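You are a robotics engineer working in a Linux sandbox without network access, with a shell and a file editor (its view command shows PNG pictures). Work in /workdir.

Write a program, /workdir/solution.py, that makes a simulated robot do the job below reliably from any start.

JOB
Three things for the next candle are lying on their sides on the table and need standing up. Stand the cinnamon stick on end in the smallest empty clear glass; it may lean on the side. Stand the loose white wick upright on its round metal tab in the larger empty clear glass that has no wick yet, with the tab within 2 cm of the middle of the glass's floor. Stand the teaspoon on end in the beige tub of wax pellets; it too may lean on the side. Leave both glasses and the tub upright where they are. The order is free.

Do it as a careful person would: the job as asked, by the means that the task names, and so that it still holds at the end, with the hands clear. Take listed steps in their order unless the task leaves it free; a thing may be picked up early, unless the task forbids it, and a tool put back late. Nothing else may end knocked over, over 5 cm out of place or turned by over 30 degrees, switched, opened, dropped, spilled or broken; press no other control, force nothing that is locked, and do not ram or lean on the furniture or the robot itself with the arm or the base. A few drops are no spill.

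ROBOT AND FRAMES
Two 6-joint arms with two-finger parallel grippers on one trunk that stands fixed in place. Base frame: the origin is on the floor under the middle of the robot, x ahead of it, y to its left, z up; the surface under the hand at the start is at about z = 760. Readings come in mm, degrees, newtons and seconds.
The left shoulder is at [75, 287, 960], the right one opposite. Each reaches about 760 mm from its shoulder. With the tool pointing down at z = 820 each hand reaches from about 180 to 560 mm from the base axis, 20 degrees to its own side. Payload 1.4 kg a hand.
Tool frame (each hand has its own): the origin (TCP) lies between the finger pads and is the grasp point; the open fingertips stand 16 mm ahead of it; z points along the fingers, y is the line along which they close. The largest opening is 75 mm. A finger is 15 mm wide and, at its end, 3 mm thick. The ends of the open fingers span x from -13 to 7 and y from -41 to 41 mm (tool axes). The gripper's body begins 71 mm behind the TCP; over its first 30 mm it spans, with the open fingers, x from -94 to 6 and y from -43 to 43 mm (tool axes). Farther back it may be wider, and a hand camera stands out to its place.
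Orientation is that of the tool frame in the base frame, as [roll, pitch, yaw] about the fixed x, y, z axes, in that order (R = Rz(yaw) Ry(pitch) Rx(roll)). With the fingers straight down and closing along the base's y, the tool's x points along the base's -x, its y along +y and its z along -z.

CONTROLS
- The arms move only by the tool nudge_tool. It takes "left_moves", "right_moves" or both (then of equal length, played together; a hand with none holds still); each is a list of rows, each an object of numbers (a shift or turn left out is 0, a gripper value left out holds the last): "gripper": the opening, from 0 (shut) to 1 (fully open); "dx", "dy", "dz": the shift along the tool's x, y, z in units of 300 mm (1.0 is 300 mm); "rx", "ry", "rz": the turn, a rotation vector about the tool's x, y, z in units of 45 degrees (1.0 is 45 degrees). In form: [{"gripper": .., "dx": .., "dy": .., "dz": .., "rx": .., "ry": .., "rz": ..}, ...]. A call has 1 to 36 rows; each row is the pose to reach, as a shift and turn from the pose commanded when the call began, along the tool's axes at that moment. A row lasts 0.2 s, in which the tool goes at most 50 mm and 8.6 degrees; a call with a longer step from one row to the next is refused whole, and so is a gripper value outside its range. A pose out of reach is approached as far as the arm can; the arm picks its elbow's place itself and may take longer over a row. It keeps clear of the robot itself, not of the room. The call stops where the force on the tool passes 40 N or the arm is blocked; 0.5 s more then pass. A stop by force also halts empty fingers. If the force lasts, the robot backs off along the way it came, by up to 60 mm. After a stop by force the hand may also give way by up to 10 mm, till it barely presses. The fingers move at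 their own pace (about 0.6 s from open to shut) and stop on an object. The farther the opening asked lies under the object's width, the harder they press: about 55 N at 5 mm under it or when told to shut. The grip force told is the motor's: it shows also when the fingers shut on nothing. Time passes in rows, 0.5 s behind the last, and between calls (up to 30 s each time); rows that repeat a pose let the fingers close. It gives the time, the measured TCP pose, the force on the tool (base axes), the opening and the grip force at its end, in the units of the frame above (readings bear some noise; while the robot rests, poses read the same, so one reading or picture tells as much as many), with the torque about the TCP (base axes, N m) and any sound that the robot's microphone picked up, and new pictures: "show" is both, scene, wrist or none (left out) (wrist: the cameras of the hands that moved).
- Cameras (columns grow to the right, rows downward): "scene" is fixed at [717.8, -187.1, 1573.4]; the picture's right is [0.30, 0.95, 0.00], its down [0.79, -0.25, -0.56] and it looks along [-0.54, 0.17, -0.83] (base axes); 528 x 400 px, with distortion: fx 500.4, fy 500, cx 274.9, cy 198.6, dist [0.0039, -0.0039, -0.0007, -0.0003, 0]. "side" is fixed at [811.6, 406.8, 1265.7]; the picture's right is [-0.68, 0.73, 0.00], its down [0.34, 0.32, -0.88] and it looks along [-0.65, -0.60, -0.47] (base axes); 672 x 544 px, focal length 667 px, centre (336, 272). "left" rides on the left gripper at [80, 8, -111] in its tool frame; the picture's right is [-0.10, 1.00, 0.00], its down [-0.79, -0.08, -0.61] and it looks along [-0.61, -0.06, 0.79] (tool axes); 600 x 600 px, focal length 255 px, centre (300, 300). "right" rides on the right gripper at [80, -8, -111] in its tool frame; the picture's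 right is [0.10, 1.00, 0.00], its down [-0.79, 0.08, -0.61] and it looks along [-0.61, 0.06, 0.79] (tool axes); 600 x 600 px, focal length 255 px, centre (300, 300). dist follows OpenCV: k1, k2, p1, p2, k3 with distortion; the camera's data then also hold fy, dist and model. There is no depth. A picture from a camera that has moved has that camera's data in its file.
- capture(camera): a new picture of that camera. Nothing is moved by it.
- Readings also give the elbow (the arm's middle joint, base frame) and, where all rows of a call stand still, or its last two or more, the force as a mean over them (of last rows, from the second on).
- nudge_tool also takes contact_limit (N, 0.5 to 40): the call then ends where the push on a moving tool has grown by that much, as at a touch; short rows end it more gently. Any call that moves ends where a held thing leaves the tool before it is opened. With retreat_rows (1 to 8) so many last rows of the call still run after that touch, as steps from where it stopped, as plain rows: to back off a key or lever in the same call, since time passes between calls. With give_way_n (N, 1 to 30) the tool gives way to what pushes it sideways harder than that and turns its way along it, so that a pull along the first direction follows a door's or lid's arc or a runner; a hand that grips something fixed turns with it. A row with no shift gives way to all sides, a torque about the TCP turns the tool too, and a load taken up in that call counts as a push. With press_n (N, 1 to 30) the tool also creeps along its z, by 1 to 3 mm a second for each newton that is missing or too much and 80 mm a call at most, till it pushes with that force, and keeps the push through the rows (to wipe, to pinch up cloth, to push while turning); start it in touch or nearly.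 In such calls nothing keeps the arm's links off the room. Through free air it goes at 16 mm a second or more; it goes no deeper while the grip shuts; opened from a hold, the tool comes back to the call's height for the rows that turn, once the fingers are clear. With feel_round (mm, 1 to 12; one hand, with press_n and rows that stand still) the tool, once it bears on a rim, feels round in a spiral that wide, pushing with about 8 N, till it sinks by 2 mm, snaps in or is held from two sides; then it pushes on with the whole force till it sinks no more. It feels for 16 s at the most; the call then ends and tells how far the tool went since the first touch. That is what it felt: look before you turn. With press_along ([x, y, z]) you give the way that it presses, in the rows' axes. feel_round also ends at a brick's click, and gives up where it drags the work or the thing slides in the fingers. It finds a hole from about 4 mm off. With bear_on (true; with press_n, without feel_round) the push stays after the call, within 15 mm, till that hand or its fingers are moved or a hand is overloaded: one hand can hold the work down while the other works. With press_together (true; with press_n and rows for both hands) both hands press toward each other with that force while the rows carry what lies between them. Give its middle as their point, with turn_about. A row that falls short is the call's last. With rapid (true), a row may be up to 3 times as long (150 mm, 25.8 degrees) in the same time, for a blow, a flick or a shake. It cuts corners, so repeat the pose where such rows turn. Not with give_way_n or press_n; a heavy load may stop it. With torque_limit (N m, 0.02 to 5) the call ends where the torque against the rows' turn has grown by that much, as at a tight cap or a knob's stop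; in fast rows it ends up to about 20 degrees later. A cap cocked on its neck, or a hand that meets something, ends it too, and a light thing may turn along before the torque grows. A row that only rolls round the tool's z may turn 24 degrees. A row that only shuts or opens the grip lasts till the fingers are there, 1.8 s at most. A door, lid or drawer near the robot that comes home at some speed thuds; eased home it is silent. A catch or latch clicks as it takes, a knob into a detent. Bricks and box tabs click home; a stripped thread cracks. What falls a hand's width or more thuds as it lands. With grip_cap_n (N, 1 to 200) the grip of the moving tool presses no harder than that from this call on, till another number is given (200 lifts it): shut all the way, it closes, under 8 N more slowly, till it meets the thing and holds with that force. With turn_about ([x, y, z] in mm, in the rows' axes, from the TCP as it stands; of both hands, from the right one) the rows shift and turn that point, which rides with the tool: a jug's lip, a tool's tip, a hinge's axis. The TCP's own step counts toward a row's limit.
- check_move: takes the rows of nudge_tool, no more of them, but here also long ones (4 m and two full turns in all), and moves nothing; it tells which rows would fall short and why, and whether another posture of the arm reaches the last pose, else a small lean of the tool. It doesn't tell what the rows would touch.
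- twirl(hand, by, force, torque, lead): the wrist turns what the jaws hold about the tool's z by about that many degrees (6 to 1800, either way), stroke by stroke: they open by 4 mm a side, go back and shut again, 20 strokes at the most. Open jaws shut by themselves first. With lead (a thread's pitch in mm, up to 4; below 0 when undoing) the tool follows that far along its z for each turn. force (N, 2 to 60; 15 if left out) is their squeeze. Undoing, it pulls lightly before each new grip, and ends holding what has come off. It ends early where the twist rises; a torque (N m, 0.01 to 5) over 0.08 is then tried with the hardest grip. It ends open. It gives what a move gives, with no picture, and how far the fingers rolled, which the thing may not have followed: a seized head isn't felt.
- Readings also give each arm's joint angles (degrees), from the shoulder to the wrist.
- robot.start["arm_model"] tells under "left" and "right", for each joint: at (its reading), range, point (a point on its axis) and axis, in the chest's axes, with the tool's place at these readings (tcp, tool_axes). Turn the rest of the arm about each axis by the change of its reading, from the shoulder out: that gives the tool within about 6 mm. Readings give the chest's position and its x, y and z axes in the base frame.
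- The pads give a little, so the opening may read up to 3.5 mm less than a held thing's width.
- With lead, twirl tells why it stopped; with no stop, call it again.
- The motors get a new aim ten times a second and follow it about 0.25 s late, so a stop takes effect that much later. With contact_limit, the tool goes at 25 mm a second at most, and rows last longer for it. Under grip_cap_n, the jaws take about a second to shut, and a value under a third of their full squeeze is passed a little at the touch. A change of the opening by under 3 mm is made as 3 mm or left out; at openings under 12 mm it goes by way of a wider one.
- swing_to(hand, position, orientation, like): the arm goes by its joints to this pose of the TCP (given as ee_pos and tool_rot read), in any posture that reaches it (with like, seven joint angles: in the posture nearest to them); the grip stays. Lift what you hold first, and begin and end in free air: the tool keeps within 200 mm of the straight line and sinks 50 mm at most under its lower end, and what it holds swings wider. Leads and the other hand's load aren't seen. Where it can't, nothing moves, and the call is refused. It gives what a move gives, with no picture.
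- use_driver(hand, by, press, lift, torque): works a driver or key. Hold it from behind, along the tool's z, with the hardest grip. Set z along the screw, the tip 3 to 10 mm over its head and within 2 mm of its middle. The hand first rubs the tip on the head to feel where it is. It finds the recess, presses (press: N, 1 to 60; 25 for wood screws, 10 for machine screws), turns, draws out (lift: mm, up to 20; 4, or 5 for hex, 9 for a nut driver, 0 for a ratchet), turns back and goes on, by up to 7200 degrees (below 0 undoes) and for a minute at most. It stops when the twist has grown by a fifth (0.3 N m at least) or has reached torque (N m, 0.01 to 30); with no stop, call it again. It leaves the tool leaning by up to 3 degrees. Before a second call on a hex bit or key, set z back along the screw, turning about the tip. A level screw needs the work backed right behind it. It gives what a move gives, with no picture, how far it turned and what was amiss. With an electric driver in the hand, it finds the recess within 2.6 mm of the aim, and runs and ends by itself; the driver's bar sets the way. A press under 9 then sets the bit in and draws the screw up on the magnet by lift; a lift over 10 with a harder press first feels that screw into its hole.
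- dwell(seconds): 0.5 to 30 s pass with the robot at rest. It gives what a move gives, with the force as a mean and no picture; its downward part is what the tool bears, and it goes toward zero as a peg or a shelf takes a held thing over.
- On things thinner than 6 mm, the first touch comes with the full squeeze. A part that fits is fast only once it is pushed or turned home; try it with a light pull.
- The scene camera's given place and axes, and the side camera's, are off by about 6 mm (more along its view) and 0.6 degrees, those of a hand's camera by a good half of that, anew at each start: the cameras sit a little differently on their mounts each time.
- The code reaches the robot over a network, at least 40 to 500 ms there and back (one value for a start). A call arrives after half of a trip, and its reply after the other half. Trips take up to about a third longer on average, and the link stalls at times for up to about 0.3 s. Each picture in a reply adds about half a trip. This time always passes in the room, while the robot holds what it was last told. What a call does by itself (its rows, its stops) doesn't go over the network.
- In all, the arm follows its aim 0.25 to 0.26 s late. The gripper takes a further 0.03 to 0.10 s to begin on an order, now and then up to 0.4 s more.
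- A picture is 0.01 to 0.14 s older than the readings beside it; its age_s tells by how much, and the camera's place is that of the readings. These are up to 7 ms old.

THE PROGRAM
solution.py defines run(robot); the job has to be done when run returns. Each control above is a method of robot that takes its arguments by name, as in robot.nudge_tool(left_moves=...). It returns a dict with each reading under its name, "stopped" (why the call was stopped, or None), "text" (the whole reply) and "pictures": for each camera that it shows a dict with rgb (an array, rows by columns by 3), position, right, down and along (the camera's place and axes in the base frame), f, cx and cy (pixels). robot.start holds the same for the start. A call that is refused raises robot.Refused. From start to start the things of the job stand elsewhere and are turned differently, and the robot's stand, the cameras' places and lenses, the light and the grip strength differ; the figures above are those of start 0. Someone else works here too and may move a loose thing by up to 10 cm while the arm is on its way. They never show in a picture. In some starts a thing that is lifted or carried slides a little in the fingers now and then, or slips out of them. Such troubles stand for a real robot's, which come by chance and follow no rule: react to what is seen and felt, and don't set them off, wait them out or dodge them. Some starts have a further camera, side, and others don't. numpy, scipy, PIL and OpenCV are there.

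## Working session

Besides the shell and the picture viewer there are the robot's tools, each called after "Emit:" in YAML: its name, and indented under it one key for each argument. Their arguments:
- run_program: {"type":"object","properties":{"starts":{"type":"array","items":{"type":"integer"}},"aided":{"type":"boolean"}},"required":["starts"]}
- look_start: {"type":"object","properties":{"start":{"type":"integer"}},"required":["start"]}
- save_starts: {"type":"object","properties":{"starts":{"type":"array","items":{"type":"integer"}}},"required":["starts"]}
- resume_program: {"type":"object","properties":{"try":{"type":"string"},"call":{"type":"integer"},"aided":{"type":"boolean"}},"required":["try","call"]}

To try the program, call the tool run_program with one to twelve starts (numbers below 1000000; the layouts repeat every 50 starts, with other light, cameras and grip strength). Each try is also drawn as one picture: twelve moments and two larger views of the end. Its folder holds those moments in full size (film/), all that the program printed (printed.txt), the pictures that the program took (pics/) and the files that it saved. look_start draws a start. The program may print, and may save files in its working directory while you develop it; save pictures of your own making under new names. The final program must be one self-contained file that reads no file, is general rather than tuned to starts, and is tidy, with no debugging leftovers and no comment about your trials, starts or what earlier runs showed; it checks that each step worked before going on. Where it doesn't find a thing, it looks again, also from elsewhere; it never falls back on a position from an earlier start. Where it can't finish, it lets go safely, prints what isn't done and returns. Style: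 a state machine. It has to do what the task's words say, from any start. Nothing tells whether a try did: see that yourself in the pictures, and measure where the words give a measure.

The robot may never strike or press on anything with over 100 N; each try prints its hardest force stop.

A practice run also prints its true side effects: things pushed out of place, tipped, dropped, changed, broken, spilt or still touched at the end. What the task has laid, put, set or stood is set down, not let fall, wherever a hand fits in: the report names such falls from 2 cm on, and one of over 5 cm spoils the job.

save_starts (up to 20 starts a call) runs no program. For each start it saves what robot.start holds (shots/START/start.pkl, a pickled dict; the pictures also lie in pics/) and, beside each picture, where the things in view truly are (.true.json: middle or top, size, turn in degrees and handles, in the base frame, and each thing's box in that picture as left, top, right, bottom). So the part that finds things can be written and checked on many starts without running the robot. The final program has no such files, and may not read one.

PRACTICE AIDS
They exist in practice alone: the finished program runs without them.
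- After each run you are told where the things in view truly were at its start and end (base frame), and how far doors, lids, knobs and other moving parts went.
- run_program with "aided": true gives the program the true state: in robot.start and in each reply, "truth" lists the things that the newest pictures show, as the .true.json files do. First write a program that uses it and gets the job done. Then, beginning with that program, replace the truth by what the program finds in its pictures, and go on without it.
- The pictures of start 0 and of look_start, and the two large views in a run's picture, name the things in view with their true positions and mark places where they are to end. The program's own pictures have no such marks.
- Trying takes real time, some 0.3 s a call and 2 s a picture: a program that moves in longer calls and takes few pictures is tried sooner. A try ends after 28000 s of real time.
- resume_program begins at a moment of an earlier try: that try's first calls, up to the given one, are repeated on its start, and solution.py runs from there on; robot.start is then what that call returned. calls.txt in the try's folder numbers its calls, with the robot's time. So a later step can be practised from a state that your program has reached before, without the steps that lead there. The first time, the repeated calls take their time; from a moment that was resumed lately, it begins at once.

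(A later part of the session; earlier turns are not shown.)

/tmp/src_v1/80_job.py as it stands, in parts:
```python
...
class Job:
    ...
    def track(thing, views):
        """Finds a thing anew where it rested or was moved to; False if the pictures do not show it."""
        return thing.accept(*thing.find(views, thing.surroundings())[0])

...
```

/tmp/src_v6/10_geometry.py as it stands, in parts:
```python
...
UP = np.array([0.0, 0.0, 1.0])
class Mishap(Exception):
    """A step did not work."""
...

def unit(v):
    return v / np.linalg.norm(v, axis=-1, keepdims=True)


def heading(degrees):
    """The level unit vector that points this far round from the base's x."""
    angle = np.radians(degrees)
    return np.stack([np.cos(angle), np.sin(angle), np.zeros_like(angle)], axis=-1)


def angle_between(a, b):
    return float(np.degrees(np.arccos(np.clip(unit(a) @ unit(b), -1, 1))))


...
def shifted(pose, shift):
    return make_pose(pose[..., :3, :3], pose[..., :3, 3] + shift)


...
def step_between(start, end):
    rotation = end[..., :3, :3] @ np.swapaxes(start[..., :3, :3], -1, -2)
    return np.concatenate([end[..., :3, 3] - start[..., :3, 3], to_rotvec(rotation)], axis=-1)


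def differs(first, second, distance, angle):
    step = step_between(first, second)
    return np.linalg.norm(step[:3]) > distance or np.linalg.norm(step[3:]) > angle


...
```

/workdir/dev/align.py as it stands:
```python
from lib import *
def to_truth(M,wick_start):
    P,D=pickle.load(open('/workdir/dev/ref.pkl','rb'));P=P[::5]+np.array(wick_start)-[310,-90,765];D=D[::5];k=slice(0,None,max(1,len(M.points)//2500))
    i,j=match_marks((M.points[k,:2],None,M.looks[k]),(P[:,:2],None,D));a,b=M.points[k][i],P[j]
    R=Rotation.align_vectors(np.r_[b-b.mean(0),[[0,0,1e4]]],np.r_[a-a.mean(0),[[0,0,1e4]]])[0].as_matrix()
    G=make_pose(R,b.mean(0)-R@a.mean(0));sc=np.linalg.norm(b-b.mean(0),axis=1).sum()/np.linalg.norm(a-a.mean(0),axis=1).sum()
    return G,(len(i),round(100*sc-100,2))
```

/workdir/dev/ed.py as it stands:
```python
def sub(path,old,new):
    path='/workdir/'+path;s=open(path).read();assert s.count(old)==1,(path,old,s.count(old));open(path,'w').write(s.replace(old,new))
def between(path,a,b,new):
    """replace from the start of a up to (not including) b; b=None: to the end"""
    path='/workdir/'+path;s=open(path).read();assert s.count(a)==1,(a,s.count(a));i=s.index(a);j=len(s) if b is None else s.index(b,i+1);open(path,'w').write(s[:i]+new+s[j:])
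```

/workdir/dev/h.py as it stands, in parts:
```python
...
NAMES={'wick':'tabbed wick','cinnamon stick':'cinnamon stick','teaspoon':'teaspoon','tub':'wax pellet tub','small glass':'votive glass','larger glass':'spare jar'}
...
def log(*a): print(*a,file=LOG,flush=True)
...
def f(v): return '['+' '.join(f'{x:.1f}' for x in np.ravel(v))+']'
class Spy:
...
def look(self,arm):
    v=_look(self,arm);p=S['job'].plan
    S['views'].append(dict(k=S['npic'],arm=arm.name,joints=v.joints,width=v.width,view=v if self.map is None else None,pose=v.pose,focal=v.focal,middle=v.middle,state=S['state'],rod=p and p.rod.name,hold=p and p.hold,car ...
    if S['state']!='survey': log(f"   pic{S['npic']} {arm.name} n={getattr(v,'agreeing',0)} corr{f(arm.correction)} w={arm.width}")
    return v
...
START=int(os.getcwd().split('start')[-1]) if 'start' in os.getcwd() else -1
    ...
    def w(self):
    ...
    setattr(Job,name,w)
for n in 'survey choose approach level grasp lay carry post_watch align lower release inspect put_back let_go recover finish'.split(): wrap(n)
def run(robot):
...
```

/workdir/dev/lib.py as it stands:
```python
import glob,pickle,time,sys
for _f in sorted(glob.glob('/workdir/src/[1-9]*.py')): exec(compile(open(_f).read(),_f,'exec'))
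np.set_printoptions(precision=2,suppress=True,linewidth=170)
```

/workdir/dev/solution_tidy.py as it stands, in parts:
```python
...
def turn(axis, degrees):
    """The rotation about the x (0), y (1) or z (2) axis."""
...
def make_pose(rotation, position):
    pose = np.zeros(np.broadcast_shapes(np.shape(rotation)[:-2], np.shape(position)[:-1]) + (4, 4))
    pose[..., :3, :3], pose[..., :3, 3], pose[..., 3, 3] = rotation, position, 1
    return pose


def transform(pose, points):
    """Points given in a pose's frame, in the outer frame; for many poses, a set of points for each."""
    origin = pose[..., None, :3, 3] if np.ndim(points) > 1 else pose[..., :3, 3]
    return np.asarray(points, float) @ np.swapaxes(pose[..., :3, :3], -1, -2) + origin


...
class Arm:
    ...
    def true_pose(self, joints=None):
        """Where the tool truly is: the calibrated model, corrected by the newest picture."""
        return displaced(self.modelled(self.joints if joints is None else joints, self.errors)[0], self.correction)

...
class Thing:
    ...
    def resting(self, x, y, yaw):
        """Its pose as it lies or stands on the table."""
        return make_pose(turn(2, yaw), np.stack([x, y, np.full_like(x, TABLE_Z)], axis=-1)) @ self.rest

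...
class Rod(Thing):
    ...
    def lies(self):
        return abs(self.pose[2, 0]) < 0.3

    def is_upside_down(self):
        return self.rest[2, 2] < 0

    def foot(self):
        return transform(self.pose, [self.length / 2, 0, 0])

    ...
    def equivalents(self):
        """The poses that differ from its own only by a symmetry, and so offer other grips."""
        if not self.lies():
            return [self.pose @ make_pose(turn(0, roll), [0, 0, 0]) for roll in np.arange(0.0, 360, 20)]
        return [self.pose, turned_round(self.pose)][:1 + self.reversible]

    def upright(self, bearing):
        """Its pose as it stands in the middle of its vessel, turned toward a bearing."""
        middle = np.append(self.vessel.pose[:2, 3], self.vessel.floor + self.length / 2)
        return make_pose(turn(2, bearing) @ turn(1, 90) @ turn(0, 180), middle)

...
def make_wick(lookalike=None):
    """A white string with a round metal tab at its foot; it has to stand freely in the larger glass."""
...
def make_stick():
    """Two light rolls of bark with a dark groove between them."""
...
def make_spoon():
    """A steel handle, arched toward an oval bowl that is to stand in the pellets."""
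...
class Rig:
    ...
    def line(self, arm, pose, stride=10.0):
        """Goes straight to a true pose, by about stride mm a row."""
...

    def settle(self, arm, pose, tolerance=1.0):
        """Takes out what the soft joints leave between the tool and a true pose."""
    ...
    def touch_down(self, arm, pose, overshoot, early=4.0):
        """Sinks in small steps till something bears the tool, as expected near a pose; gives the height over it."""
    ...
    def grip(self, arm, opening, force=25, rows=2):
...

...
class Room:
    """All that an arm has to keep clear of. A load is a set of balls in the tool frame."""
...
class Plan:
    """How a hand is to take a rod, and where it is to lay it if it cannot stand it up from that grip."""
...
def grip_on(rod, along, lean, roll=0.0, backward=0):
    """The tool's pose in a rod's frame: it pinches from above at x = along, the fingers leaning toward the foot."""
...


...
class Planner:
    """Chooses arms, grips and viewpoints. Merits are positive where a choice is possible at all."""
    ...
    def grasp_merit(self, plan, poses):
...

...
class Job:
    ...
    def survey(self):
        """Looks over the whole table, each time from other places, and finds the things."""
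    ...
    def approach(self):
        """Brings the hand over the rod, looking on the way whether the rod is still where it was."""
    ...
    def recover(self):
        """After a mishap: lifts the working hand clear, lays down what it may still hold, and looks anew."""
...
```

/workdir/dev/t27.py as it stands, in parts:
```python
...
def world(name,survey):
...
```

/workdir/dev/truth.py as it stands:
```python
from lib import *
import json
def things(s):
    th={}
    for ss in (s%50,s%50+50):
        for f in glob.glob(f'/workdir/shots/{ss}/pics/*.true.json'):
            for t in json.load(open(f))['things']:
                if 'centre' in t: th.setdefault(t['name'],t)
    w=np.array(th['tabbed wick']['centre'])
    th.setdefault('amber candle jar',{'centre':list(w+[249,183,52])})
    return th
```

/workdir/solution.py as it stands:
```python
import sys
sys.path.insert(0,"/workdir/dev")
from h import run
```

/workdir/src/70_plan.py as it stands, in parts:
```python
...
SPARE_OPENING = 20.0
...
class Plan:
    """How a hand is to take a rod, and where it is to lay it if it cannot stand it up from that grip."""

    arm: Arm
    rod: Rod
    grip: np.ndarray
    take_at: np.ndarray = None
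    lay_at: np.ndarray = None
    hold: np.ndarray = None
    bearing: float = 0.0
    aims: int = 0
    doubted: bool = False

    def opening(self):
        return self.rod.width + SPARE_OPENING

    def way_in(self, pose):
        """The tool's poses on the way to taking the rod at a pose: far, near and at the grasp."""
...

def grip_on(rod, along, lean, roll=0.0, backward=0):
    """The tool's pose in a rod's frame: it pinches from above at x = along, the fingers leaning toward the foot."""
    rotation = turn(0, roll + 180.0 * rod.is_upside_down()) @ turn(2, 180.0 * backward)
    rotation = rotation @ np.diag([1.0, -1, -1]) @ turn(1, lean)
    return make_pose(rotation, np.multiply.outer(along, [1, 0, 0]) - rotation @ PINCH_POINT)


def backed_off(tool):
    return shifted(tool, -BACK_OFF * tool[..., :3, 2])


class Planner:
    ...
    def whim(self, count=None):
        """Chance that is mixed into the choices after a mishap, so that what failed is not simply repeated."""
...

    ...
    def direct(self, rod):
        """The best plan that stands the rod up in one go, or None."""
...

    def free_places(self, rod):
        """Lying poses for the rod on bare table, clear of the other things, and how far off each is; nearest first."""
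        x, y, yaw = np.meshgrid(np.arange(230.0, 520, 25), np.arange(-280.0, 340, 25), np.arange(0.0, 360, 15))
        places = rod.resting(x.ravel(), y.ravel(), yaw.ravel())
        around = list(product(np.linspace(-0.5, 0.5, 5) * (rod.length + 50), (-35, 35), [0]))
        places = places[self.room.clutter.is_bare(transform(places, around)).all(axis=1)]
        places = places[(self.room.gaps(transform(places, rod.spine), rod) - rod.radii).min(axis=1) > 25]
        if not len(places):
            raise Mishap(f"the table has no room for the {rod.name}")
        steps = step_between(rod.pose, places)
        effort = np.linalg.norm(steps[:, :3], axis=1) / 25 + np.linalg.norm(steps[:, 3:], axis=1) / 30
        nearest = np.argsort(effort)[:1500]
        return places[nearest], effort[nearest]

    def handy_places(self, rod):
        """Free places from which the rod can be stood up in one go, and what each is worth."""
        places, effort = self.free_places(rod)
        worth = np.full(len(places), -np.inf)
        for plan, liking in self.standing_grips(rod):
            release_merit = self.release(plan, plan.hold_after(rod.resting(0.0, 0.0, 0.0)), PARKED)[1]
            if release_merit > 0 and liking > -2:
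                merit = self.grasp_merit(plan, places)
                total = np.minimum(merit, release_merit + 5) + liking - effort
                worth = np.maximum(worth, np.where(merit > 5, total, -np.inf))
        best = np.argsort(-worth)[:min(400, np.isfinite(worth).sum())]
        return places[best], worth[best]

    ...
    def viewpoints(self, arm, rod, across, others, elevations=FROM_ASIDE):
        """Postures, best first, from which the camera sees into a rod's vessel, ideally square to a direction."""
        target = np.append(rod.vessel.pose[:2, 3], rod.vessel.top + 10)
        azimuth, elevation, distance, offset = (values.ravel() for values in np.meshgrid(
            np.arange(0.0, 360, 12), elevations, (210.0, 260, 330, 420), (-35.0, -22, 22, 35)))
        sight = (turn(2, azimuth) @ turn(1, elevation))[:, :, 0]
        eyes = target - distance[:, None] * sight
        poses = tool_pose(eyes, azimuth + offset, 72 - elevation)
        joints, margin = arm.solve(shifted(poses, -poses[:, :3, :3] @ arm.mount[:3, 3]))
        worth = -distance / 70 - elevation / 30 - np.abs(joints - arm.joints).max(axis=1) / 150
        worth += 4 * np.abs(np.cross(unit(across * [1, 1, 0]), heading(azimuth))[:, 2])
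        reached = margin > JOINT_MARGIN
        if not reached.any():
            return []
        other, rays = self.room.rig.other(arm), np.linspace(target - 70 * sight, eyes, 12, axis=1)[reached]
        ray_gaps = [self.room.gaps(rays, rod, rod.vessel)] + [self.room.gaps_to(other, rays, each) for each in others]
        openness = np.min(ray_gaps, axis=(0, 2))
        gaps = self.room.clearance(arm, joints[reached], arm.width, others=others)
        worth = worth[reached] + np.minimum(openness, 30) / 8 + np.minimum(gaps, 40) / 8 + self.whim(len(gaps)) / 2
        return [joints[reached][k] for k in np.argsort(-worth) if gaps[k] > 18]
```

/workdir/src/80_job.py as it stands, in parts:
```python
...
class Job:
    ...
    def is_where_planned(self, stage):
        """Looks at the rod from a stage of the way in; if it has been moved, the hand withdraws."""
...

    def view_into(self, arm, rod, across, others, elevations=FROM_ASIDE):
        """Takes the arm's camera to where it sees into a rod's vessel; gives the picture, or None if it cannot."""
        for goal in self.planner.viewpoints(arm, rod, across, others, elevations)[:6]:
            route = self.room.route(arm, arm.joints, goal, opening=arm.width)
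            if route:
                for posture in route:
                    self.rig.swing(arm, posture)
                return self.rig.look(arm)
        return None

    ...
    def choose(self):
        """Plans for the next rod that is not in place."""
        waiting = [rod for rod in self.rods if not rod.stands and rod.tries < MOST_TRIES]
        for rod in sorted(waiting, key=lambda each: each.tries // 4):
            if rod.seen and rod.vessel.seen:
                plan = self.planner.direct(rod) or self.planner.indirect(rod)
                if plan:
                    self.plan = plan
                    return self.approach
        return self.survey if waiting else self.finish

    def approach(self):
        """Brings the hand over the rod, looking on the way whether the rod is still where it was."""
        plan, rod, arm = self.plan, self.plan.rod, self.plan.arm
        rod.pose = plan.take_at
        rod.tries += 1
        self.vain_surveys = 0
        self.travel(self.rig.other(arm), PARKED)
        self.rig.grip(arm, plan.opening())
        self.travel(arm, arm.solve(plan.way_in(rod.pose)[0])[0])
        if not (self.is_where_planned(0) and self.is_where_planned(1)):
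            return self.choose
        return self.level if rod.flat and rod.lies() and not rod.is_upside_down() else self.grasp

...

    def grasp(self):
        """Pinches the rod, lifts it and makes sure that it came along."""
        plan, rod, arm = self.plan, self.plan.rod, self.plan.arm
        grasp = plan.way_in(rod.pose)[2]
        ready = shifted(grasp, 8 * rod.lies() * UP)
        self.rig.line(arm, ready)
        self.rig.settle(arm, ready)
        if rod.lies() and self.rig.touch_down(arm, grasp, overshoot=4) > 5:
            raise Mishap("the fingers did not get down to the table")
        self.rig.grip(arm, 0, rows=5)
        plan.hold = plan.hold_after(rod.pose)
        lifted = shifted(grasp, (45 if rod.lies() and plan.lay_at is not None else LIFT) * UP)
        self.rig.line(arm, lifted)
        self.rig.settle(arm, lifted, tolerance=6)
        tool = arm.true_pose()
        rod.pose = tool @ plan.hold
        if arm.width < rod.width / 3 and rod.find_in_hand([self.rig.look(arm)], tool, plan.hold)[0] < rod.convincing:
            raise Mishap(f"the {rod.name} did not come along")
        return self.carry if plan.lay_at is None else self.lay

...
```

```bash
cd /workdir; cat > dev/t28.py <<'E'
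"""coverage of grips for rods that have slipped or been moved"""
from lib import *
from truth import things
class R: pass
st=pickle.load(open('/workdir/shots/0/start.pkl','rb'));r=R();r.start=st
class FakeClutter:
    def __init__(s,w): s.w=w
    def gaps(s,p): return np.hypot(np.maximum(np.linalg.norm(p[...,:2]-s.w[:2]-[249,183],axis=-1)-85,0),np.maximum(p[...,2]-880,0))
    def is_bare(s,p): return (p[...,0]>s.w[0]-118)&(p[...,1]>s.w[1]-290)&(s.gaps(p)>0)
def cases(s,n):
    th=things(s);g=np.random.default_rng(s)
    if 'spare jar' not in th: th['spare jar']={'centre':[660,-100,800]}
    rig=Rig(r)
    for a in rig.arms: a.joints=PARKED.copy();a.width=0
    rods=[make_stick(),make_wick(),make_spoon()]
    for rod,nm,v in zip(rods,('cinnamon stick','tabbed wick','teaspoon'),('votive glass','spare jar','wax pellet tub')):
        rod.pose=rod.resting(*th[nm]['centre'][:2],th[nm]['yaw']);rod.vessel.pose=rod.vessel.resting(*th[v]['centre'][:2],0)
    room=Room(rig,rods+[x.vessel for x in rods]);room.clutter=FakeClutter(np.array(th['tabbed wick']['centre']));P=Planner(room)
    for rod in rods:
        a=rod.pose[:2,3].copy();b=rod.vessel.pose[:2,3];k=0
        while k<n:
            p=a+g.uniform(0,1)**2*(b-a)+g.normal(size=2)*40;rod.pose=rod.resting(*p,g.uniform(0,360));pts=transform(rod.pose,rod.spine)
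            if (room.gaps(pts,rod)-rod.radii).min()<0 or not room.clutter.is_bare(pts).all(): continue
            k+=1;yield P,rod
        rod.pose=rod.upright(0)
def grippable(P,rod):
    rolls=(0.0,) if rod.flat else (-18.0,0,18)
    along,lean,roll,backward=(v.ravel() for v in np.meshgrid((-0.35,-0.25,-0.15,-0.05,0.05),np.arange(-30.0,30,6),rolls,(0,1)))
    grips=grip_on(rod,along*rod.length,lean,roll,backward)
    return max(P.grasp_merit(Plan(arm,rod,grips),rod.pose[None,None]).max() for arm in P.arms)
if __name__=='__main__':
    out={}
    for s in range(int(sys.argv[1]),int(sys.argv[2])):
        for P,rod in cases(s,int(sys.argv[3])): out.setdefault(rod.name,[]).append(grippable(P,rod)>0)
    for k,v in out.items(): print(k,len(v),np.mean(v).round(3))
E
cd dev; (time python t28.py 0 25 8) 2>&1 & (python t28.py 25 50 8); wait
```

```text
cinnamon stick 200 0.96
wick 200 0.985
teaspoon 200 0.895

real	2m56.404s
user	2m41.560s
sys	0m10.207s
cinnamon stick 200 0.975
wick 200 0.945
teaspoon 200 0.93
```

```bash
cd /workdir; cp dev/solution_028.py solution.py; echo '{}' > dev/inject.txt; grep -n "def indirect" -A26 src/70_plan.py; cat dev/ed.py; cat dev/e12.py | head -70
```

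```text
151:    def indirect(self, rod):
152-        """A plan that only lays the rod where it can be stood up in one go, or None."""
153-        places, worth = self.handy_places(rod)
154-        if not len(places):
155-            return None
156-        rolls = (0.0,) if rod.flat else (-18.0, 0, 18)
157-        along, lean, roll, backward = (values.ravel() for values in np.meshgrid(
158-            (-0.35, -0.25, -0.15, -0.05, 0.05), np.arange(-30.0, 30, 6), rolls, (0, 1)))
159-        grips = grip_on(rod, along * rod.length, lean, roll, backward)
160-        liking = -15 * np.abs(along + 0.15) - np.abs(lean) / 10 - np.abs(roll) / 3
161-        best, poses = (-np.inf, None), np.array([rod.pose] if rod.lies() else rod.equivalents())
162-        for arm in self.arms:
163-            table = self.grasp_merit(Plan(arm, rod, grips), poses[:, None])
164-            merits = table.max(axis=0)
165-            possible = np.flatnonzero(merits > 0)
166-            for k in possible[np.argsort(-(merits + liking)[possible])][::1 + len(possible) // 12]:
167-                plan = Plan(arm, rod, grips[k], take_at=poses[table[:, k].argmax()])
168-                merit = np.minimum(merits[k], self.grasp_merit(plan, places))
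169-                total = np.where(merit > 0, merit + worth + liking[k], -np.inf)
170-                if total.max(initial=-np.inf) > best[0]:
171-                    plan.lay_at = places[total.argmax()]
172-                    best = total.max(), plan
173-        return best[1]
174-
175-    def place_to_put_back(self, plan):
176-        """A free place at which the hand can lay the rod as it now holds it, or None."""
177-        plan.grip = np.linalg.inv(plan.hold)
def sub(path,old,new):
    path='/workdir/'+path;s=open(path).read();assert s.count(old)==1,(path,old,s.count(old));open(path,'w').write(s.replace(old,new))
def between(path,a,b,new):
    """replace from the start of a up to (not including) b; b=None: to the end"""
    path='/workdir/'+path;s=open(path).read();assert s.count(a)==1,(a,s.count(a));i=s.index(a);j=len(s) if b is None else s.index(b,i+1);open(path,'w').write(s[:i]+new+s[j:])
"""roll the spoon on purpose, then level and lift it again"""
import sys;sys.path.insert(0,'/workdir/dev')
from h import *
import h
def tr(): return S['truth'].get('teaspoon')
def run(robot):
    spy=Spy(robot);w=S['truth'].get('tabbed wick');S['wick0']=w and w['centre'];S['job']=job=Job(spy)
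    job.survey();mem('end');rig=job.rig;rod=job.rods[2];out=[]
    for i in range(10):
        best=None
        for arm,lean in product(rig.arms,range(-25,26,5)):
            p=Plan(arm,rod,grip_on(rod,rod.pinch,lean));m=job.planner.grasp_merit(p,rod.pose[None])[0]
            if m>0 and (best is None or min(m,5)-abs(lean-20)/3>best[0]): best=min(m,5)-abs(lean-20)/3,p,lean
        if best is None: out.append('noplan');break
        _,plan,lean=best;job.plan=plan;arm=plan.arm;stage='';tag=f"L{lean} r{tr()['tilt']}{' UD' if rod.is_upside_down() else ''}"
        log('TRIAL',tag)
        try:
            stage='approach';nxt=job.approach();rod.tries=0
            if nxt==job.choose: out.append(tag+' moved');continue
            if nxt==job.level: job.level();tag+=f" >{tr()['tilt']}"
            stage='lift';grasp=plan.way_in(rod.pose)[2];job.grasp()
            tag+=f" w{arm.width} ^{tr()['tilt']}";stage='swing';j0=arm.joints.copy();j1=np.clip(j0+[0,-10,-15,-15,0,0],JOINT_LOW+5,JOINT_HIGH-5)
            rig.swing(arm,j1);rig.swing(arm,j0);tag+=f" ^{tr()['tilt']} w{arm.width}";stage='down'
            rod.pose=grasp@plan.hold
            roll=(20,-20)[i%2];drop=(8,8,8,25)[i%4]
            T=shifted(make_pose(from_rotvec(roll*rod.pose[:3,0])@grasp[:3,:3],grasp[:3,3]),drop*UP)
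            if arm.solve(T)[1]<1: T=shifted(grasp,30*UP)
            rig.line(arm,shifted(grasp,30*UP));rig.line(arm,T);plan.hold=None;rig.grip(arm,plan.opening(),rows=4);tag+=' ok'
            rig.line(arm,shifted(grasp,LIFT*UP))
        except Mishap as e:
            tag+=f' FAIL {stage} {str(e)[:40]}';plan.hold=None
            try: T=arm.true_pose();rig.line(arm,shifted(T,max(0,900-T[2,3])*UP))
            except Mishap: pass
        out.append(tag);log('RESULT',tag)
        if not rod.track([rig.look(arm)]) or (tr()['tilt']>90)!=rod.is_upside_down() or 'FAIL' in tag:
            rod.tries=0;job.survey();out[-1]+=' S'
            if not rod.seen: out.append('lost');break
    print('\n'.join(out))
    for r in S['views']:
        v=r.pop('view')
        if v: r['pose']=v.pose
    pickle.dump(dict(views=S['views'],GI=S['GI'],arms=job.rig.arms,start=robot.start),open('dev.pkl','wb'))
```

```bash
cd /workdir; cat > dev/t29.py <<'E'
"""which fallback reaches the rods that have no straight grip"""
from t28 import *
class Wide(Plan):
    def opening(s): return s.op
def grips_for(rod,along,lean,roll,yaw):
    a,l,ro,y=(v.ravel() for v in np.meshgrid(along,lean,roll,yaw))
    rot=turn(2,y)@turn(0,ro)@np.diag([1.,-1,-1])@turn(1,l)
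    return make_pose(rot,np.multiply.outer(a*rod.length,[1,0,0])-rot@PINCH_POINT),a,y
def best(P,rod,op,*g,swing=False):
    grips,a,y=grips_for(rod,*g);ok=np.ones(len(a),bool)
    if swing:
        sk=(y+90)%180-90;piv=make_pose(np.eye(3),np.multiply.outer(a*rod.length,[1,0,0]))
        poses=rod.pose@piv@make_pose(turn(2,sk),[0,0,0])@np.linalg.inv(piv);pts=transform(poses,rod.spine)
        ok=((P.room.gaps(pts,rod)-rod.radii).min(1)>0)&P.room.clutter.is_bare(pts).all(1)
        if not ok.any(): return -99
    out=[]
    for arm in P.arms:
        p=Wide(arm,rod,grips[ok]);p.op=op;out.append(P.grasp_merit(p,rod.pose[None,None]).max())
    return max(out)
A=(-0.35,-0.25,-0.15,-0.05,0.05);L=np.arange(-30.,30,6)
rows=[]
for s in range(int(sys.argv[1]),int(sys.argv[2])):
    for P,rod in cases(s,8):
        if grippable(P,rod)>0: continue
        pts=transform(rod.pose,rod.spine);near=min((t for t in P.room.things if t is not rod),key=lambda t:t.gaps(pts).min())
        v=[best(P,rod,rod.width+32,A,L,(0,),(-25,25,155,205),swing=True),best(P,rod,rod.width+42,A,L,(0,),(-50,50,130,230),swing=True),
           best(P,rod,0,(-0.4,-0.2,0,0.15,0.35),(0,10,20),(0,),np.arange(0,360,20.)),best(P,rod,0,(-0.4,-0.2,0,0.15,0.35),(-15,0,15,30),(-20,0,20),np.arange(0,360,20.)),
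           best(P,rod,rod.width+14,(-0.42,-0.35,-0.25,-0.15,-0.05,0.05,0.15)+(() if rod.flat else (0.25,0.35)),np.arange(-36.,40,6),(-10,0,10) if rod.flat else (-30,-18,0,18,30),(0,180))]
        rows.append(v);print(s,rod.name[:5],rod.pose[:2,3].round(),round(np.degrees(np.arctan2(*rod.pose[1::-1,0]))),near.name[:6],(near.gaps(pts)-rod.radii).min().round(),np.round(v),flush=True)
print((np.array(rows)>0).sum(0),len(rows))
E
cd dev; python t29.py 0 25 > /tmp/a.txt 2>&1 & python t29.py 25 50 > /tmp/b.txt 2>&1; wait; cat /tmp/a.txt /tmp/b.txt
```

```text
0 wick [ 487. -255.] -49 larger 6.0 [-1. -2. 10. 12.  2.]
0 wick [ 387. -285.] 84 larger 6.0 [-1. -1. -0.  7.  4.]
0 teasp [290. 139.] 16 tub 21.0 [14. 14. 14. 14.  0.]
0 teasp [364.  38.] 4 tub 0.0 [14. 14. 14. 14.  6.]
1 cinna [574.  42.] 14 small  2.0 [ -1. -10.  -1.   4.  -1.]
1 teasp [466. 178.] -125 tub 0.0 [-2. -5. 14. 14. -0.]
1 teasp [459. 222.] -149 tub 27.0 [-0.  4. 14. 14. 14.]
2 cinna [502.  35.] 67 small  1.0 [-0. -5. 13. 14. 10.]
3 cinna [ 550. -123.] -61 small  10.0 [-0. -5. 10. 14.  7.]
3 teasp [571. -22.] -19 tub 17.0 [-99. -99.  -0.  14.   4.]
4 teasp [433. 239.] -11 tub 9.0 [-2. -1. 14. 14. 14.]
4 teasp [294. 146.] -167 tub 8.0 [14. 14. 14. 14. -0.]
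4 teasp [385. 223.] 24 tub 6.0 [ 2. -5. 14. 14.  3.]
4 teasp [307. 239.] 172 tub 27.0 [14. 14. 14. 14.  8.]
5 teasp [419. 282.] 38 tub 27.0 [ 6. 10. 14. 14. 14.]
6 cinna [411.  92.] -111 small  4.0 [-1. -5.  4. 11.  1.]
6 wick [497. -58.] 91 larger 1.0 [-2. -5. -0. 14.  1.]
6 teasp [215. 225.] -78 tub 136.0 [ -0. -99.  14.  14.  13.]
6 teasp [353. 254.] -160 tub 5.0 [-0. -1. 14. 14. -0.]
6 teasp [359. 177.] -82 tub 12.0 [-1. -4. 14. 14.  4.]
7 cinna [ 234. -201.] -30 larger 37.0 [-0. -0. 14. 14.  4.]
7 teasp [293. 133.] -175 tub 13.0 [13. 14. 14. 14. -0.]
7 teasp [331. 136.] 120 tub 10.0 [ 9. -0. 14. 14. 14.]
8 cinna [383. -45.] 134 small  10.0 [-0. -0. 14. 14. 12.]
8 teasp [305. 183.] 7 tub 33.0 [14. 14. 14. 14.  7.]
12 teasp [306. 176.] 169 tub 16.0 [13. 14. 14. 14. 14.]
13 teasp [401. 171.] 103 tub 12.0 [-1. -1. 14. 14.  9.]
14 cinna [526.  -0.] -177 small  8.0 [-1. -5.  8. 14.  8.]
16 teasp [374. 143.] 145 tub 17.0 [ 3. -0. 14. 14. 14.]
17 cinna [652.  14.] -156 small  2.0 [-18. -18. -18.  -1.  -3.]
20 teasp [470. 281.] -160 tub 25.0 [-0.  3. 14. 14. 13.]
24 teasp [448. 273.] -164 tub 20.0 [-0.  1. 14. 14. 14.]
[11 11 27 31 26] 32
26 wick [521. -27.] 164 cinnam 2.0 [-2. -8. 13. 14. 14.]
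26 teasp [412. 176.] 124 tub 24.0 [11.  5. 14. 14. 14.]
27 wick [647.  14.] -79 larger 27.0 [-18. -18. -18.  -1.  -0.]
27 teasp [470. 282.] -159 tub 26.0 [-0.  4. 14. 14. 13.]
28 teasp [374. 145.] -155 tub 1.0 [ -1. -99.  14.  14.  -0.]
29 cinna [514.  13.] 109 small  7.0 [-1. -2. -0.  2. -0.]
29 wick [530. -49.] -101 cinnam 23.0 [-1. -5.  6. 14.  7.]
29 wick [ 641. -198.] -163 larger 65.0 [-18. -17.  -6.  14.  14.]
30 wick [417. -36.] 139 cinnam 5.0 [-0. -0.  5.  8.  3.]
30 teasp [369. 196.] -145 tub 2.0 [ -2. -99.  14.  14.   2.]
30 teasp [413. 243.] 34 tub 16.0 [-0. -5. 14. 14. 12.]
31 cinna [507.  74.] 170 small  2.0 [-5. -0.  6. 14.  7.]
32 cinna [600.  -1.] 92 tub 12.0 [-18. -18. -18.  10.  14.]
32 wick [ 500. -189.] 170 larger 8.0 [-5. -2. 14. 14. 14.]
32 teasp [566. 175.] -133 tub 24.0 [-5. -0. 13. 14.  8.]
32 teasp [573. 217.] 69 tub 29.0 [14. 12. 14. 14. 14.]
33 teasp [418. 262.] 74 tub 3.0 [-1. -3. 14. 14.  1.]
34 teasp [407. 220.] -171 tub 8.0 [-2. -0. 14. 14. 14.]
36 teasp [337. 210.] -155 tub 22.0 [ 9.  3. 14. 14.  7.]
38 teasp [392. 204.] 91 tub 20.0 [-0. -1. 14. 14. 13.]
39 cinna [557.  28.] 85 small  15.0 [-1. -1. -4.  4. -0.]
43 wick [477. -80.] -54 cinnam 2.0 [-0. -3.  1.  4.  5.]
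43 wick [ 516. -100.] -123 cinnam 9.0 [-4. -5. -0.  7.  9.]
44 teasp [473.  79.] -61 cinnam 11.0 [-0.  5. 14. 14.  4.]
45 teasp [416. 220.] -177 tub 0.0 [-0. -1. 14. 14. 13.]
47 teasp [382. 233.] -168 tub 8.0 [ 2. -1. 14. 14. 14.]
48 cinna [478. -45.] -148 small  15.0 [-0. -5. 11. 14.  4.]
48 wick [544. -43.] 114 larger 7.0 [ -5. -99.  -0.  -0.  -0.]
49 wick [563.  -2.] -179 cinnam 17.0 [-5. -5. -4. 11.  2.]
49 wick [450.  12.] 164 cinnam 5.0 [-1. -1. 14. 14. 14.]
[ 4  5 22 28 25] 30
```

```bash
cd /workdir; rm -rf /tmp/src_v7; cp -r src /tmp/src_v7; cd dev; python - <<'E'
from ed import *
P='src/70_plan.py';J='src/80_job.py';G='src/10_geometry.py'
sub(G,'''def unit(v):
''','''def combinations(*choices):
    """Every way of taking one value from each of the choices, as one array for each."""
    return [values.ravel() for values in np.meshgrid(*choices)]


def unit(v):
''')
sub(P,'''    """How a hand is to take a rod, and where it is to lay it if it cannot stand it up from that grip."""''',
'''    """How a hand is to take a rod, and where it is to lay or drag it if it cannot stand it up from that grip."""''')
sub(P,'''    lay_at: np.ndarray = None
''','''    lay_at: np.ndarray = None
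    drags: bool = False
''')
sub(P,"        return self.rod.width + SPARE_OPENING","        return 0.0 if self.drags else self.rod.width + SPARE_OPENING")
between(P,'def grip_on(','def backed_off','''def grip_on(rod, along, lean, roll=0.0, yaw=0.0):
    """The tool's pose in a rod's frame: it pinches from above at x = along, the fingers leaning toward the foot."""
    rotation = turn(0, 180.0 * rod.is_upside_down()) @ turn(2, yaw) @ turn(0, 180 + roll) @ turn(1, lean)
    return make_pose(rotation, np.multiply.outer(along, [1, 0, 0]) - rotation @ PINCH_POINT)


def laying_grips(rod):
    """Grips by which a rod can be laid elsewhere, and a liking for each."""
    rolls = (0.0,) if rod.flat else (-18.0, 0, 18)
    along, lean, roll, yaw = combinations((-0.35, -0.25, -0.15, -0.05, 0.05), np.arange(-30.0, 30, 6), rolls, (0, 180))
    liking = -15 * np.abs(along + 0.15) - np.abs(lean) / 10 - np.abs(roll) / 3
    return grip_on(rod, along * rod.length, lean, roll, yaw), liking


def dragging_grips(rod):
    """Ways of setting the shut fingertips on a rod, and a liking for each."""
    along, lean, roll, yaw = combinations((-0.4, -0.2, 0, 0.35), (0.0, 15, 30), (-20.0, 0, 20), np.arange(0, 360, 20))
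    return grip_on(rod, along * rod.length, lean, roll, yaw), -8 * np.abs(along) - lean / 6 - np.abs(roll) / 4


''')
between(P,'    def free_places(','    def handy_places','''    def are_free(self, rod, places):
        """At which of these poses the rod would lie on bare table, well clear of the other things."""
        around = list(product(np.linspace(-0.5, 0.5, 5) * (rod.length + 50), (-35, 35), [0]))
        return self.room.clutter.is_bare(transform(places, around)).all(axis=1) & (self.room_round(rod, places) > 25)

    def room_round(self, rod, poses):
        return (self.room.gaps(transform(poses, rod.spine), rod) - rod.radii).min(axis=-1)

    def free_places(self, rod):
        """Free lying poses for the rod and how far off each is, nearest first."""
        places = rod.resting(*combinations(np.arange(230.0, 520, 25), np.arange(-280, 340, 25), np.arange(0, 360, 15)))
        places = places[self.are_free(rod, places)]
        if not len(places):
            raise Mishap(f"the table has no room for the {rod.name}")
        steps = step_between(rod.pose, places)
        effort = np.linalg.norm(steps[:, :3], axis=1) / 25 + np.linalg.norm(steps[:, 3:], axis=1) / 30
        nearest = np.argsort(effort)[:1500]
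        return places[nearest], effort[nearest]

''')
between(P,'    def indirect(','    def place_to_put_back','''    def best_move(self, rod, ways, worth, drags=False):
        """The best plan that takes the rod along one of these ways, each a series of poses of some worth; or None."""
        grips, liking = dragging_grips(rod) if drags else laying_grips(rod)
        best, poses = (-np.inf, None), np.array([rod.pose] if rod.lies() else rod.equivalents())
        for arm in self.arms if len(ways) else ():
            table = self.grasp_merit(Plan(arm, rod, grips, drags=drags), poses[:, None])
            merits = table.max(axis=0)
            possible = np.flatnonzero(merits > 0)
            for k in possible[np.argsort(-(merits + liking)[possible])][::1 + len(possible) // 12]:
                plan = Plan(arm, rod, grips[k], take_at=poses[table[:, k].argmax()], drags=drags)
                merit = np.minimum(merits[k], self.grasp_merit(plan, ways).min(axis=1))
                total = np.where(merit > 0, merit + worth + liking[k] + self.whim(), -np.inf)
                if total.max() > best[0]:
                    plan.lay_at = ways[total.argmax(), -1]
                    best = total.max(), plan
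        return best[1]

    def indirect(self, rod):
        """A plan that only lays the rod where it can be stood up in one go, or None."""
        places, worth = self.handy_places(rod)
        return self.best_move(rod, places[:, None], worth)

    def drag(self, rod):
        """A plan that only drags a lying rod to where it can be pinched, or None."""
        reach, bearing = combinations((40.0, 65, 90, 115), np.arange(0, 360, 20))
        ways = shifted(rod.pose, np.linspace(0, reach[:, None] * heading(bearing), 6, axis=1))
        gaps = self.room_round(rod, ways)
        open_ways = self.are_free(rod, ways[:, -1]) & (gaps.min(axis=1) > min(gaps[0, 0] - 2, 10)) & rod.lies()
        takers = [Plan(arm, rod, laying_grips(rod)[0]) for arm in self.arms]
        worth = [max(self.grasp_merit(plan, way[-1]).max() for plan in takers) for way in ways[open_ways]]
        return self.best_move(rod, ways[open_ways], worth - reach[open_ways] / 15, drags=True)

''')
sub(P,'''        azimuth, elevation, distance, offset = (values.ravel() for values in np.meshgrid(
            np.arange(0.0, 360, 12), elevations, (210.0, 260, 330, 420), (-35.0, -22, 22, 35)))
''','''        azimuth, elevation, distance, offset = combinations(
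            np.arange(0.0, 360, 12), elevations, (210.0, 260, 330, 420), (-35.0, -22, 22, 35))
''')
sub(J,"self.planner.direct(rod) or self.planner.indirect(rod)","self.planner.direct(rod) or self.planner.indirect(rod) or self.planner.drag(rod)")
sub(J,'''    def view_into(self''','''    def press(self, shift=None):
        """Presses lightly on the rod with the shut fingertips, draws them along by a shift if given, and lifts them."""
        arm, touch = self.plan.arm, self.plan.way_in(self.plan.rod.pose)[2]
        over = shifted(touch, 22 * UP)
        self.rig.grip(arm, 0, force=10)
        self.rig.line(arm, over)
        self.rig.settle(arm, over)
        self.rig.touch_down(arm, touch, overshoot=0, early=15)
        if shift is not None:
            self.rig.line(arm, shifted(arm.true_pose(), shift), stride=4)
            over = shifted(over, shift)
        self.rig.line(arm, shifted(over, 5 * UP))

    def view_into(self''')
between(J,'        return self.level if rod.flat','    def grasp(self)','''        if plan.drags:
            return self.drag
        return self.level if rod.flat and rod.lies() and not rod.is_upside_down() else self.grasp

    def drag(self):
        """Drags the rod away from what leaves the hand no room to pinch it, and looks where it has got to."""
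        plan, rod, arm = self.plan, self.plan.rod, self.plan.arm
        self.press(step_between(rod.pose, plan.lay_at)[:3])
        rod.pose = plan.lay_at
        self.rig.line(arm, plan.way_in(rod.pose)[0])
        if not (rod.track([self.rig.look(arm)]) and differs(plan.take_at, rod.pose, 10, 10)):
            raise Mishap(f"the {rod.name} did not follow the fingertips")
        return self.choose

    def level(self):
        """Presses a flat handle down: if it lay askew, it would tip out of the pinch."""
        self.press()
        self.rig.grip(self.plan.arm, self.plan.opening())
        return self.grasp if self.is_where_planned(1) else self.choose

''')
sub('dev/h.py',"'survey choose approach level","'survey choose approach drag level")
E
cat > t30.py <<'E'
"""plans for the ungrippable cases"""
from t28 import *
import t28
def grippable(P,rod): return max(P.grasp_merit(Plan(arm,rod,laying_grips(rod)[0]),rod.pose[None,None]).max() for arm in P.arms)
n=ok=0
for s in range(int(sys.argv[1]),int(sys.argv[2])):
    for P,rod in cases(s,8):
        if grippable(P,rod)>0: continue
        t=time.process_time();p=P.drag(rod);n+=1;txt='NONE'
        if p:
            a=rod.pose;rod.pose=p.lay_at;g=grippable(P,rod);ok+=g>0
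            txt=f"{p.arm.name} shift {(p.lay_at-a)[:2,3].round()} at {transform(p.grip,PINCH_POINT)[0]:.0f} tilt {angle_between(p.grip[:3,2],-UP):.0f} then {g:.0f}";rod.pose=a
        print(s,rod.name[:5],rod.pose[:2,3].round(),txt,f'{time.process_time()-t:.0f}s',flush=True)
print(ok,n)
E
python - <<'E'
from t27 import *
room,rods,P=world('029_start56',1);rod=rods[2];t=time.time();p=P.drag(rod);print(time.time()-t)
print(p and (p.arm.name,p.lay_at[:3,3],transform(p.grip,PINCH_POINT),p.grip[:3,:3]))
rod.pose=p.lay_at;d=P.direct(rod);print(bool(d),bool(d or P.indirect(rod)))
E
```

```text
1.6157104969024658
('left', array([297.32,  99.1 , 767.  ]), array([0., 0., 0.]), array([[ 0.5 , -0.87, -0.  ],
       [-0.87, -0.5 , -0.  ],
       [ 0.  ,  0.  , -1.  ]]))
False True
```

```bash
cd /workdir/dev; timeout 560 python t30.py 0 25 > /tmp/a.txt 2>&1 & cd /workdir/dev; timeout 560 python t30.py 25 50 > /tmp/b.txt 2>&1; wait; cat /tmp/a.txt /tmp/b.txt
```

```text
0 wick [ 487. -255.] right shift [-7. 39.] at 42 tilt 0 then 13 6s
0 wick [ 387. -285.] right shift [-38.  14.] at 0 tilt 20 then 14 12s
0 teasp [290. 139.] left shift [11. 64.] at 0 tilt 0 then 14 4s
0 teasp [364.  38.] left shift [ -7. -39.] at 0 tilt 0 then 14 6s
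1 cinna [574.  42.] left shift [-90.   0.] at -34 tilt 25 then 14 1s
1 teasp [466. 178.] left shift [-40.   0.] at 49 tilt 15 then 14 8s
1 teasp [459. 222.] left shift [-20.  35.] at 0 tilt 15 then 14 7s
2 cinna [502.  35.] right shift [-31.  26.] at -34 tilt 20 then 14 11s
3 cinna [ 550. -123.] right shift [-45.  78.] at -34 tilt 20 then 14 1s
3 teasp [571. -22.] NONE 0s
4 teasp [433. 239.] left shift [-7. 39.] at -56 tilt 0 then 14 6s
4 teasp [294. 146.] left shift [  20. -113.] at 0 tilt 0 then 14 2s
4 teasp [385. 223.] left shift [11. 64.] at -56 tilt 20 then 14 8s
4 teasp [307. 239.] left shift [ 7. 39.] at 0 tilt 0 then 14 5s
5 teasp [419. 282.] left shift [-7. 39.] at 0 tilt 15 then 14 8s
6 cinna [411.  92.] left shift [-40.   0.] at 29 tilt 20 then 14 4s
6 wick [497. -58.] left shift [-38. -14.] at 42 tilt 25 then 14 8s
6 teasp [215. 225.] left shift [40.  0.] at 0 tilt 20 then 14 8s
6 teasp [353. 254.] left shift [-11.  64.] at 0 tilt 20 then 14 6s
6 teasp [359. 177.] left shift [-31.  26.] at 49 tilt 0 then 14 12s
7 cinna [ 234. -201.] NONE 2s
7 teasp [293. 133.] left shift [16. 89.] at 0 tilt 0 then 14 3s
7 teasp [331. 136.] left shift [-31.  26.] at 49 tilt 15 then 14 10s
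8 cinna [383. -45.] left shift [  7. -39.] at 29 tilt 15 then 14 3s
8 teasp [305. 183.] left shift [-7. 39.] at 0 tilt 0 then 14 6s
12 teasp [306. 176.] left shift [11. 64.] at 0 tilt 0 then 14 5s
13 teasp [401. 171.] left shift [-31.  26.] at 49 tilt 15 then 14 10s
14 cinna [526.  -0.] right shift [-61.  22.] at 29 tilt 20 then 14 3s
16 teasp [374. 143.] left shift [-31. -26.] at 0 tilt 0 then 14 2s
17 cinna [652.  14.] NONE 1s
20 teasp [470. 281.] left shift [-20.  35.] at 49 tilt 0 then 14 7s
24 teasp [448. 273.] left shift [-7. 39.] at 0 tilt 15 then 14 5s
29 32
26 wick [521. -27.] right shift [-20. -35.] at 42 tilt 20 then 14 7s
26 teasp [412. 176.] left shift [-20.  35.] at 0 tilt 15 then 14 6s
27 wick [647.  14.] NONE 1s
27 teasp [470. 282.] left shift [-20.  35.] at -28 tilt 0 then 14 6s
28 teasp [374. 145.] left shift [-11.  64.] at 49 tilt 15 then 14 7s
29 cinna [514.  13.] NONE 0s
29 wick [530. -49.] right shift [-45. -78.] at 42 tilt 25 then 14 2s
29 wick [ 641. -198.] right shift [-38.  14.] at 42 tilt 20 then 14 7s
30 wick [417. -36.] left shift [-61.  22.] at 42 tilt 0 then 14 5s
30 teasp [369. 196.] left shift [-11.  64.] at 49 tilt 15 then 14 6s
30 teasp [413. 243.] left shift [ 7. 39.] at 49 tilt 0 then 14 9s
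31 cinna [507.  74.] right shift [-50.  42.] at 29 tilt 20 then 14 4s
32 cinna [600.  -1.] right shift [-40.   0.] at -34 tilt 25 then 14 2s
32 wick [ 500. -189.] right shift [-7. 39.] at 42 tilt 0 then 14 4s
32 teasp [566. 175.] left shift [-31.  26.] at 0 tilt 20 then 14 6s
32 teasp [573. 217.] left shift [-20.  35.] at 0 tilt 20 then 14 10s
33 teasp [418. 262.] left shift [-40.   0.] at 49 tilt 15 then 14 10s
34 teasp [407. 220.] left shift [-20.  35.] at 49 tilt 0 then 14 6s
36 teasp [337. 210.] left shift [-20.  35.] at 49 tilt 0 then 14 7s
38 teasp [392. 204.] left shift [-7. 39.] at 49 tilt 0 then 14 14s
39 cinna [557.  28.] NONE 2s
43 wick [477. -80.] left shift [-40.   0.] at -48 tilt 20 then 14 12s
43 wick [ 516. -100.] NONE 1s
44 teasp [473.  79.] left shift [-38. -14.] at 0 tilt 0 then 14 6s
45 teasp [416. 220.] left shift [-31.  26.] at 49 tilt 0 then 14 6s
47 teasp [382. 233.] left shift [-20.  35.] at 0 tilt 15 then 14 5s
48 cinna [478. -45.] right shift [-38.  14.] at 29 tilt 0 then 14 2s
48 wick [544. -43.] NONE 0s
49 wick [563.  -2.] right shift [-85. -31.] at 42 tilt 25 then 14 2s
49 wick [450.  12.] left shift [-38. -14.] at 42 tilt 15 then 14 13s
25 30
```

```bash
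cd /workdir; cat > dev/e15.py <<'E'
"""drag each rod about"""
import sys;sys.path.insert(0,'/workdir/dev')
from h import *
import h
def run(robot):
    if START==56: return h.run(robot)
    spy=Spy(robot);w=S['truth'].get('tabbed wick');S['wick0']=w and w['centre'];S['job']=job=Job(spy)
    job.survey();rig=job.rig;out=[];lib.MOST_MISHAPS=99;lib.MOST_SURVEYS=6
    for i in range(4):
        for rod in job.rods:
            if not rod.seen: continue
            job.planner.variety=(0,5,8,8)[i];plan=job.plan=job.planner.drag(rod)
            if plan is None: out.append(rod.name[:5]+' noplan');continue
            tag=f"{rod.name[:5]} at {transform(plan.grip,PINCH_POINT)[0]:.0f} tilt {angle_between(plan.grip[:3,2],-UP):.0f} want {f((np.linalg.inv(rod.pose)@plan.lay_at)[:2,3])}"
            try:
                if job.approach()==job.choose: out.append(tag+' moved');continue
                t0=dict(S['truth'][NAMES[rod.name]]);p0=rod.pose;job.drag();fail=''
            except Mishap as e:
                fail=' FAIL '+str(e)[:45];job.recover()
            t1=S['truth'][NAMES[rod.name]];d=p0[:3,:3].T@np.subtract(t1['centre'],t0['centre'])
            out.append(tag+f" got {f(d[:2])} turn {(t1['yaw']-t0['yaw']+180)%360-180:.0f} tilt {t1['tilt']} err {np.linalg.norm(transform(S['GI'],t1['centre'])[:2]-rod.pose[:2,3]):.0f}"+fail);log('RESULT',out[-1])
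            rod.tries=0
            if fail and not rod.seen: job.survey()
    print('\n'.join(out))
E
printf 'import sys\nsys.path.insert(0,"/workdir/dev")\nfrom e15 import run\n' > solution.py
```

```text
(no output)
```

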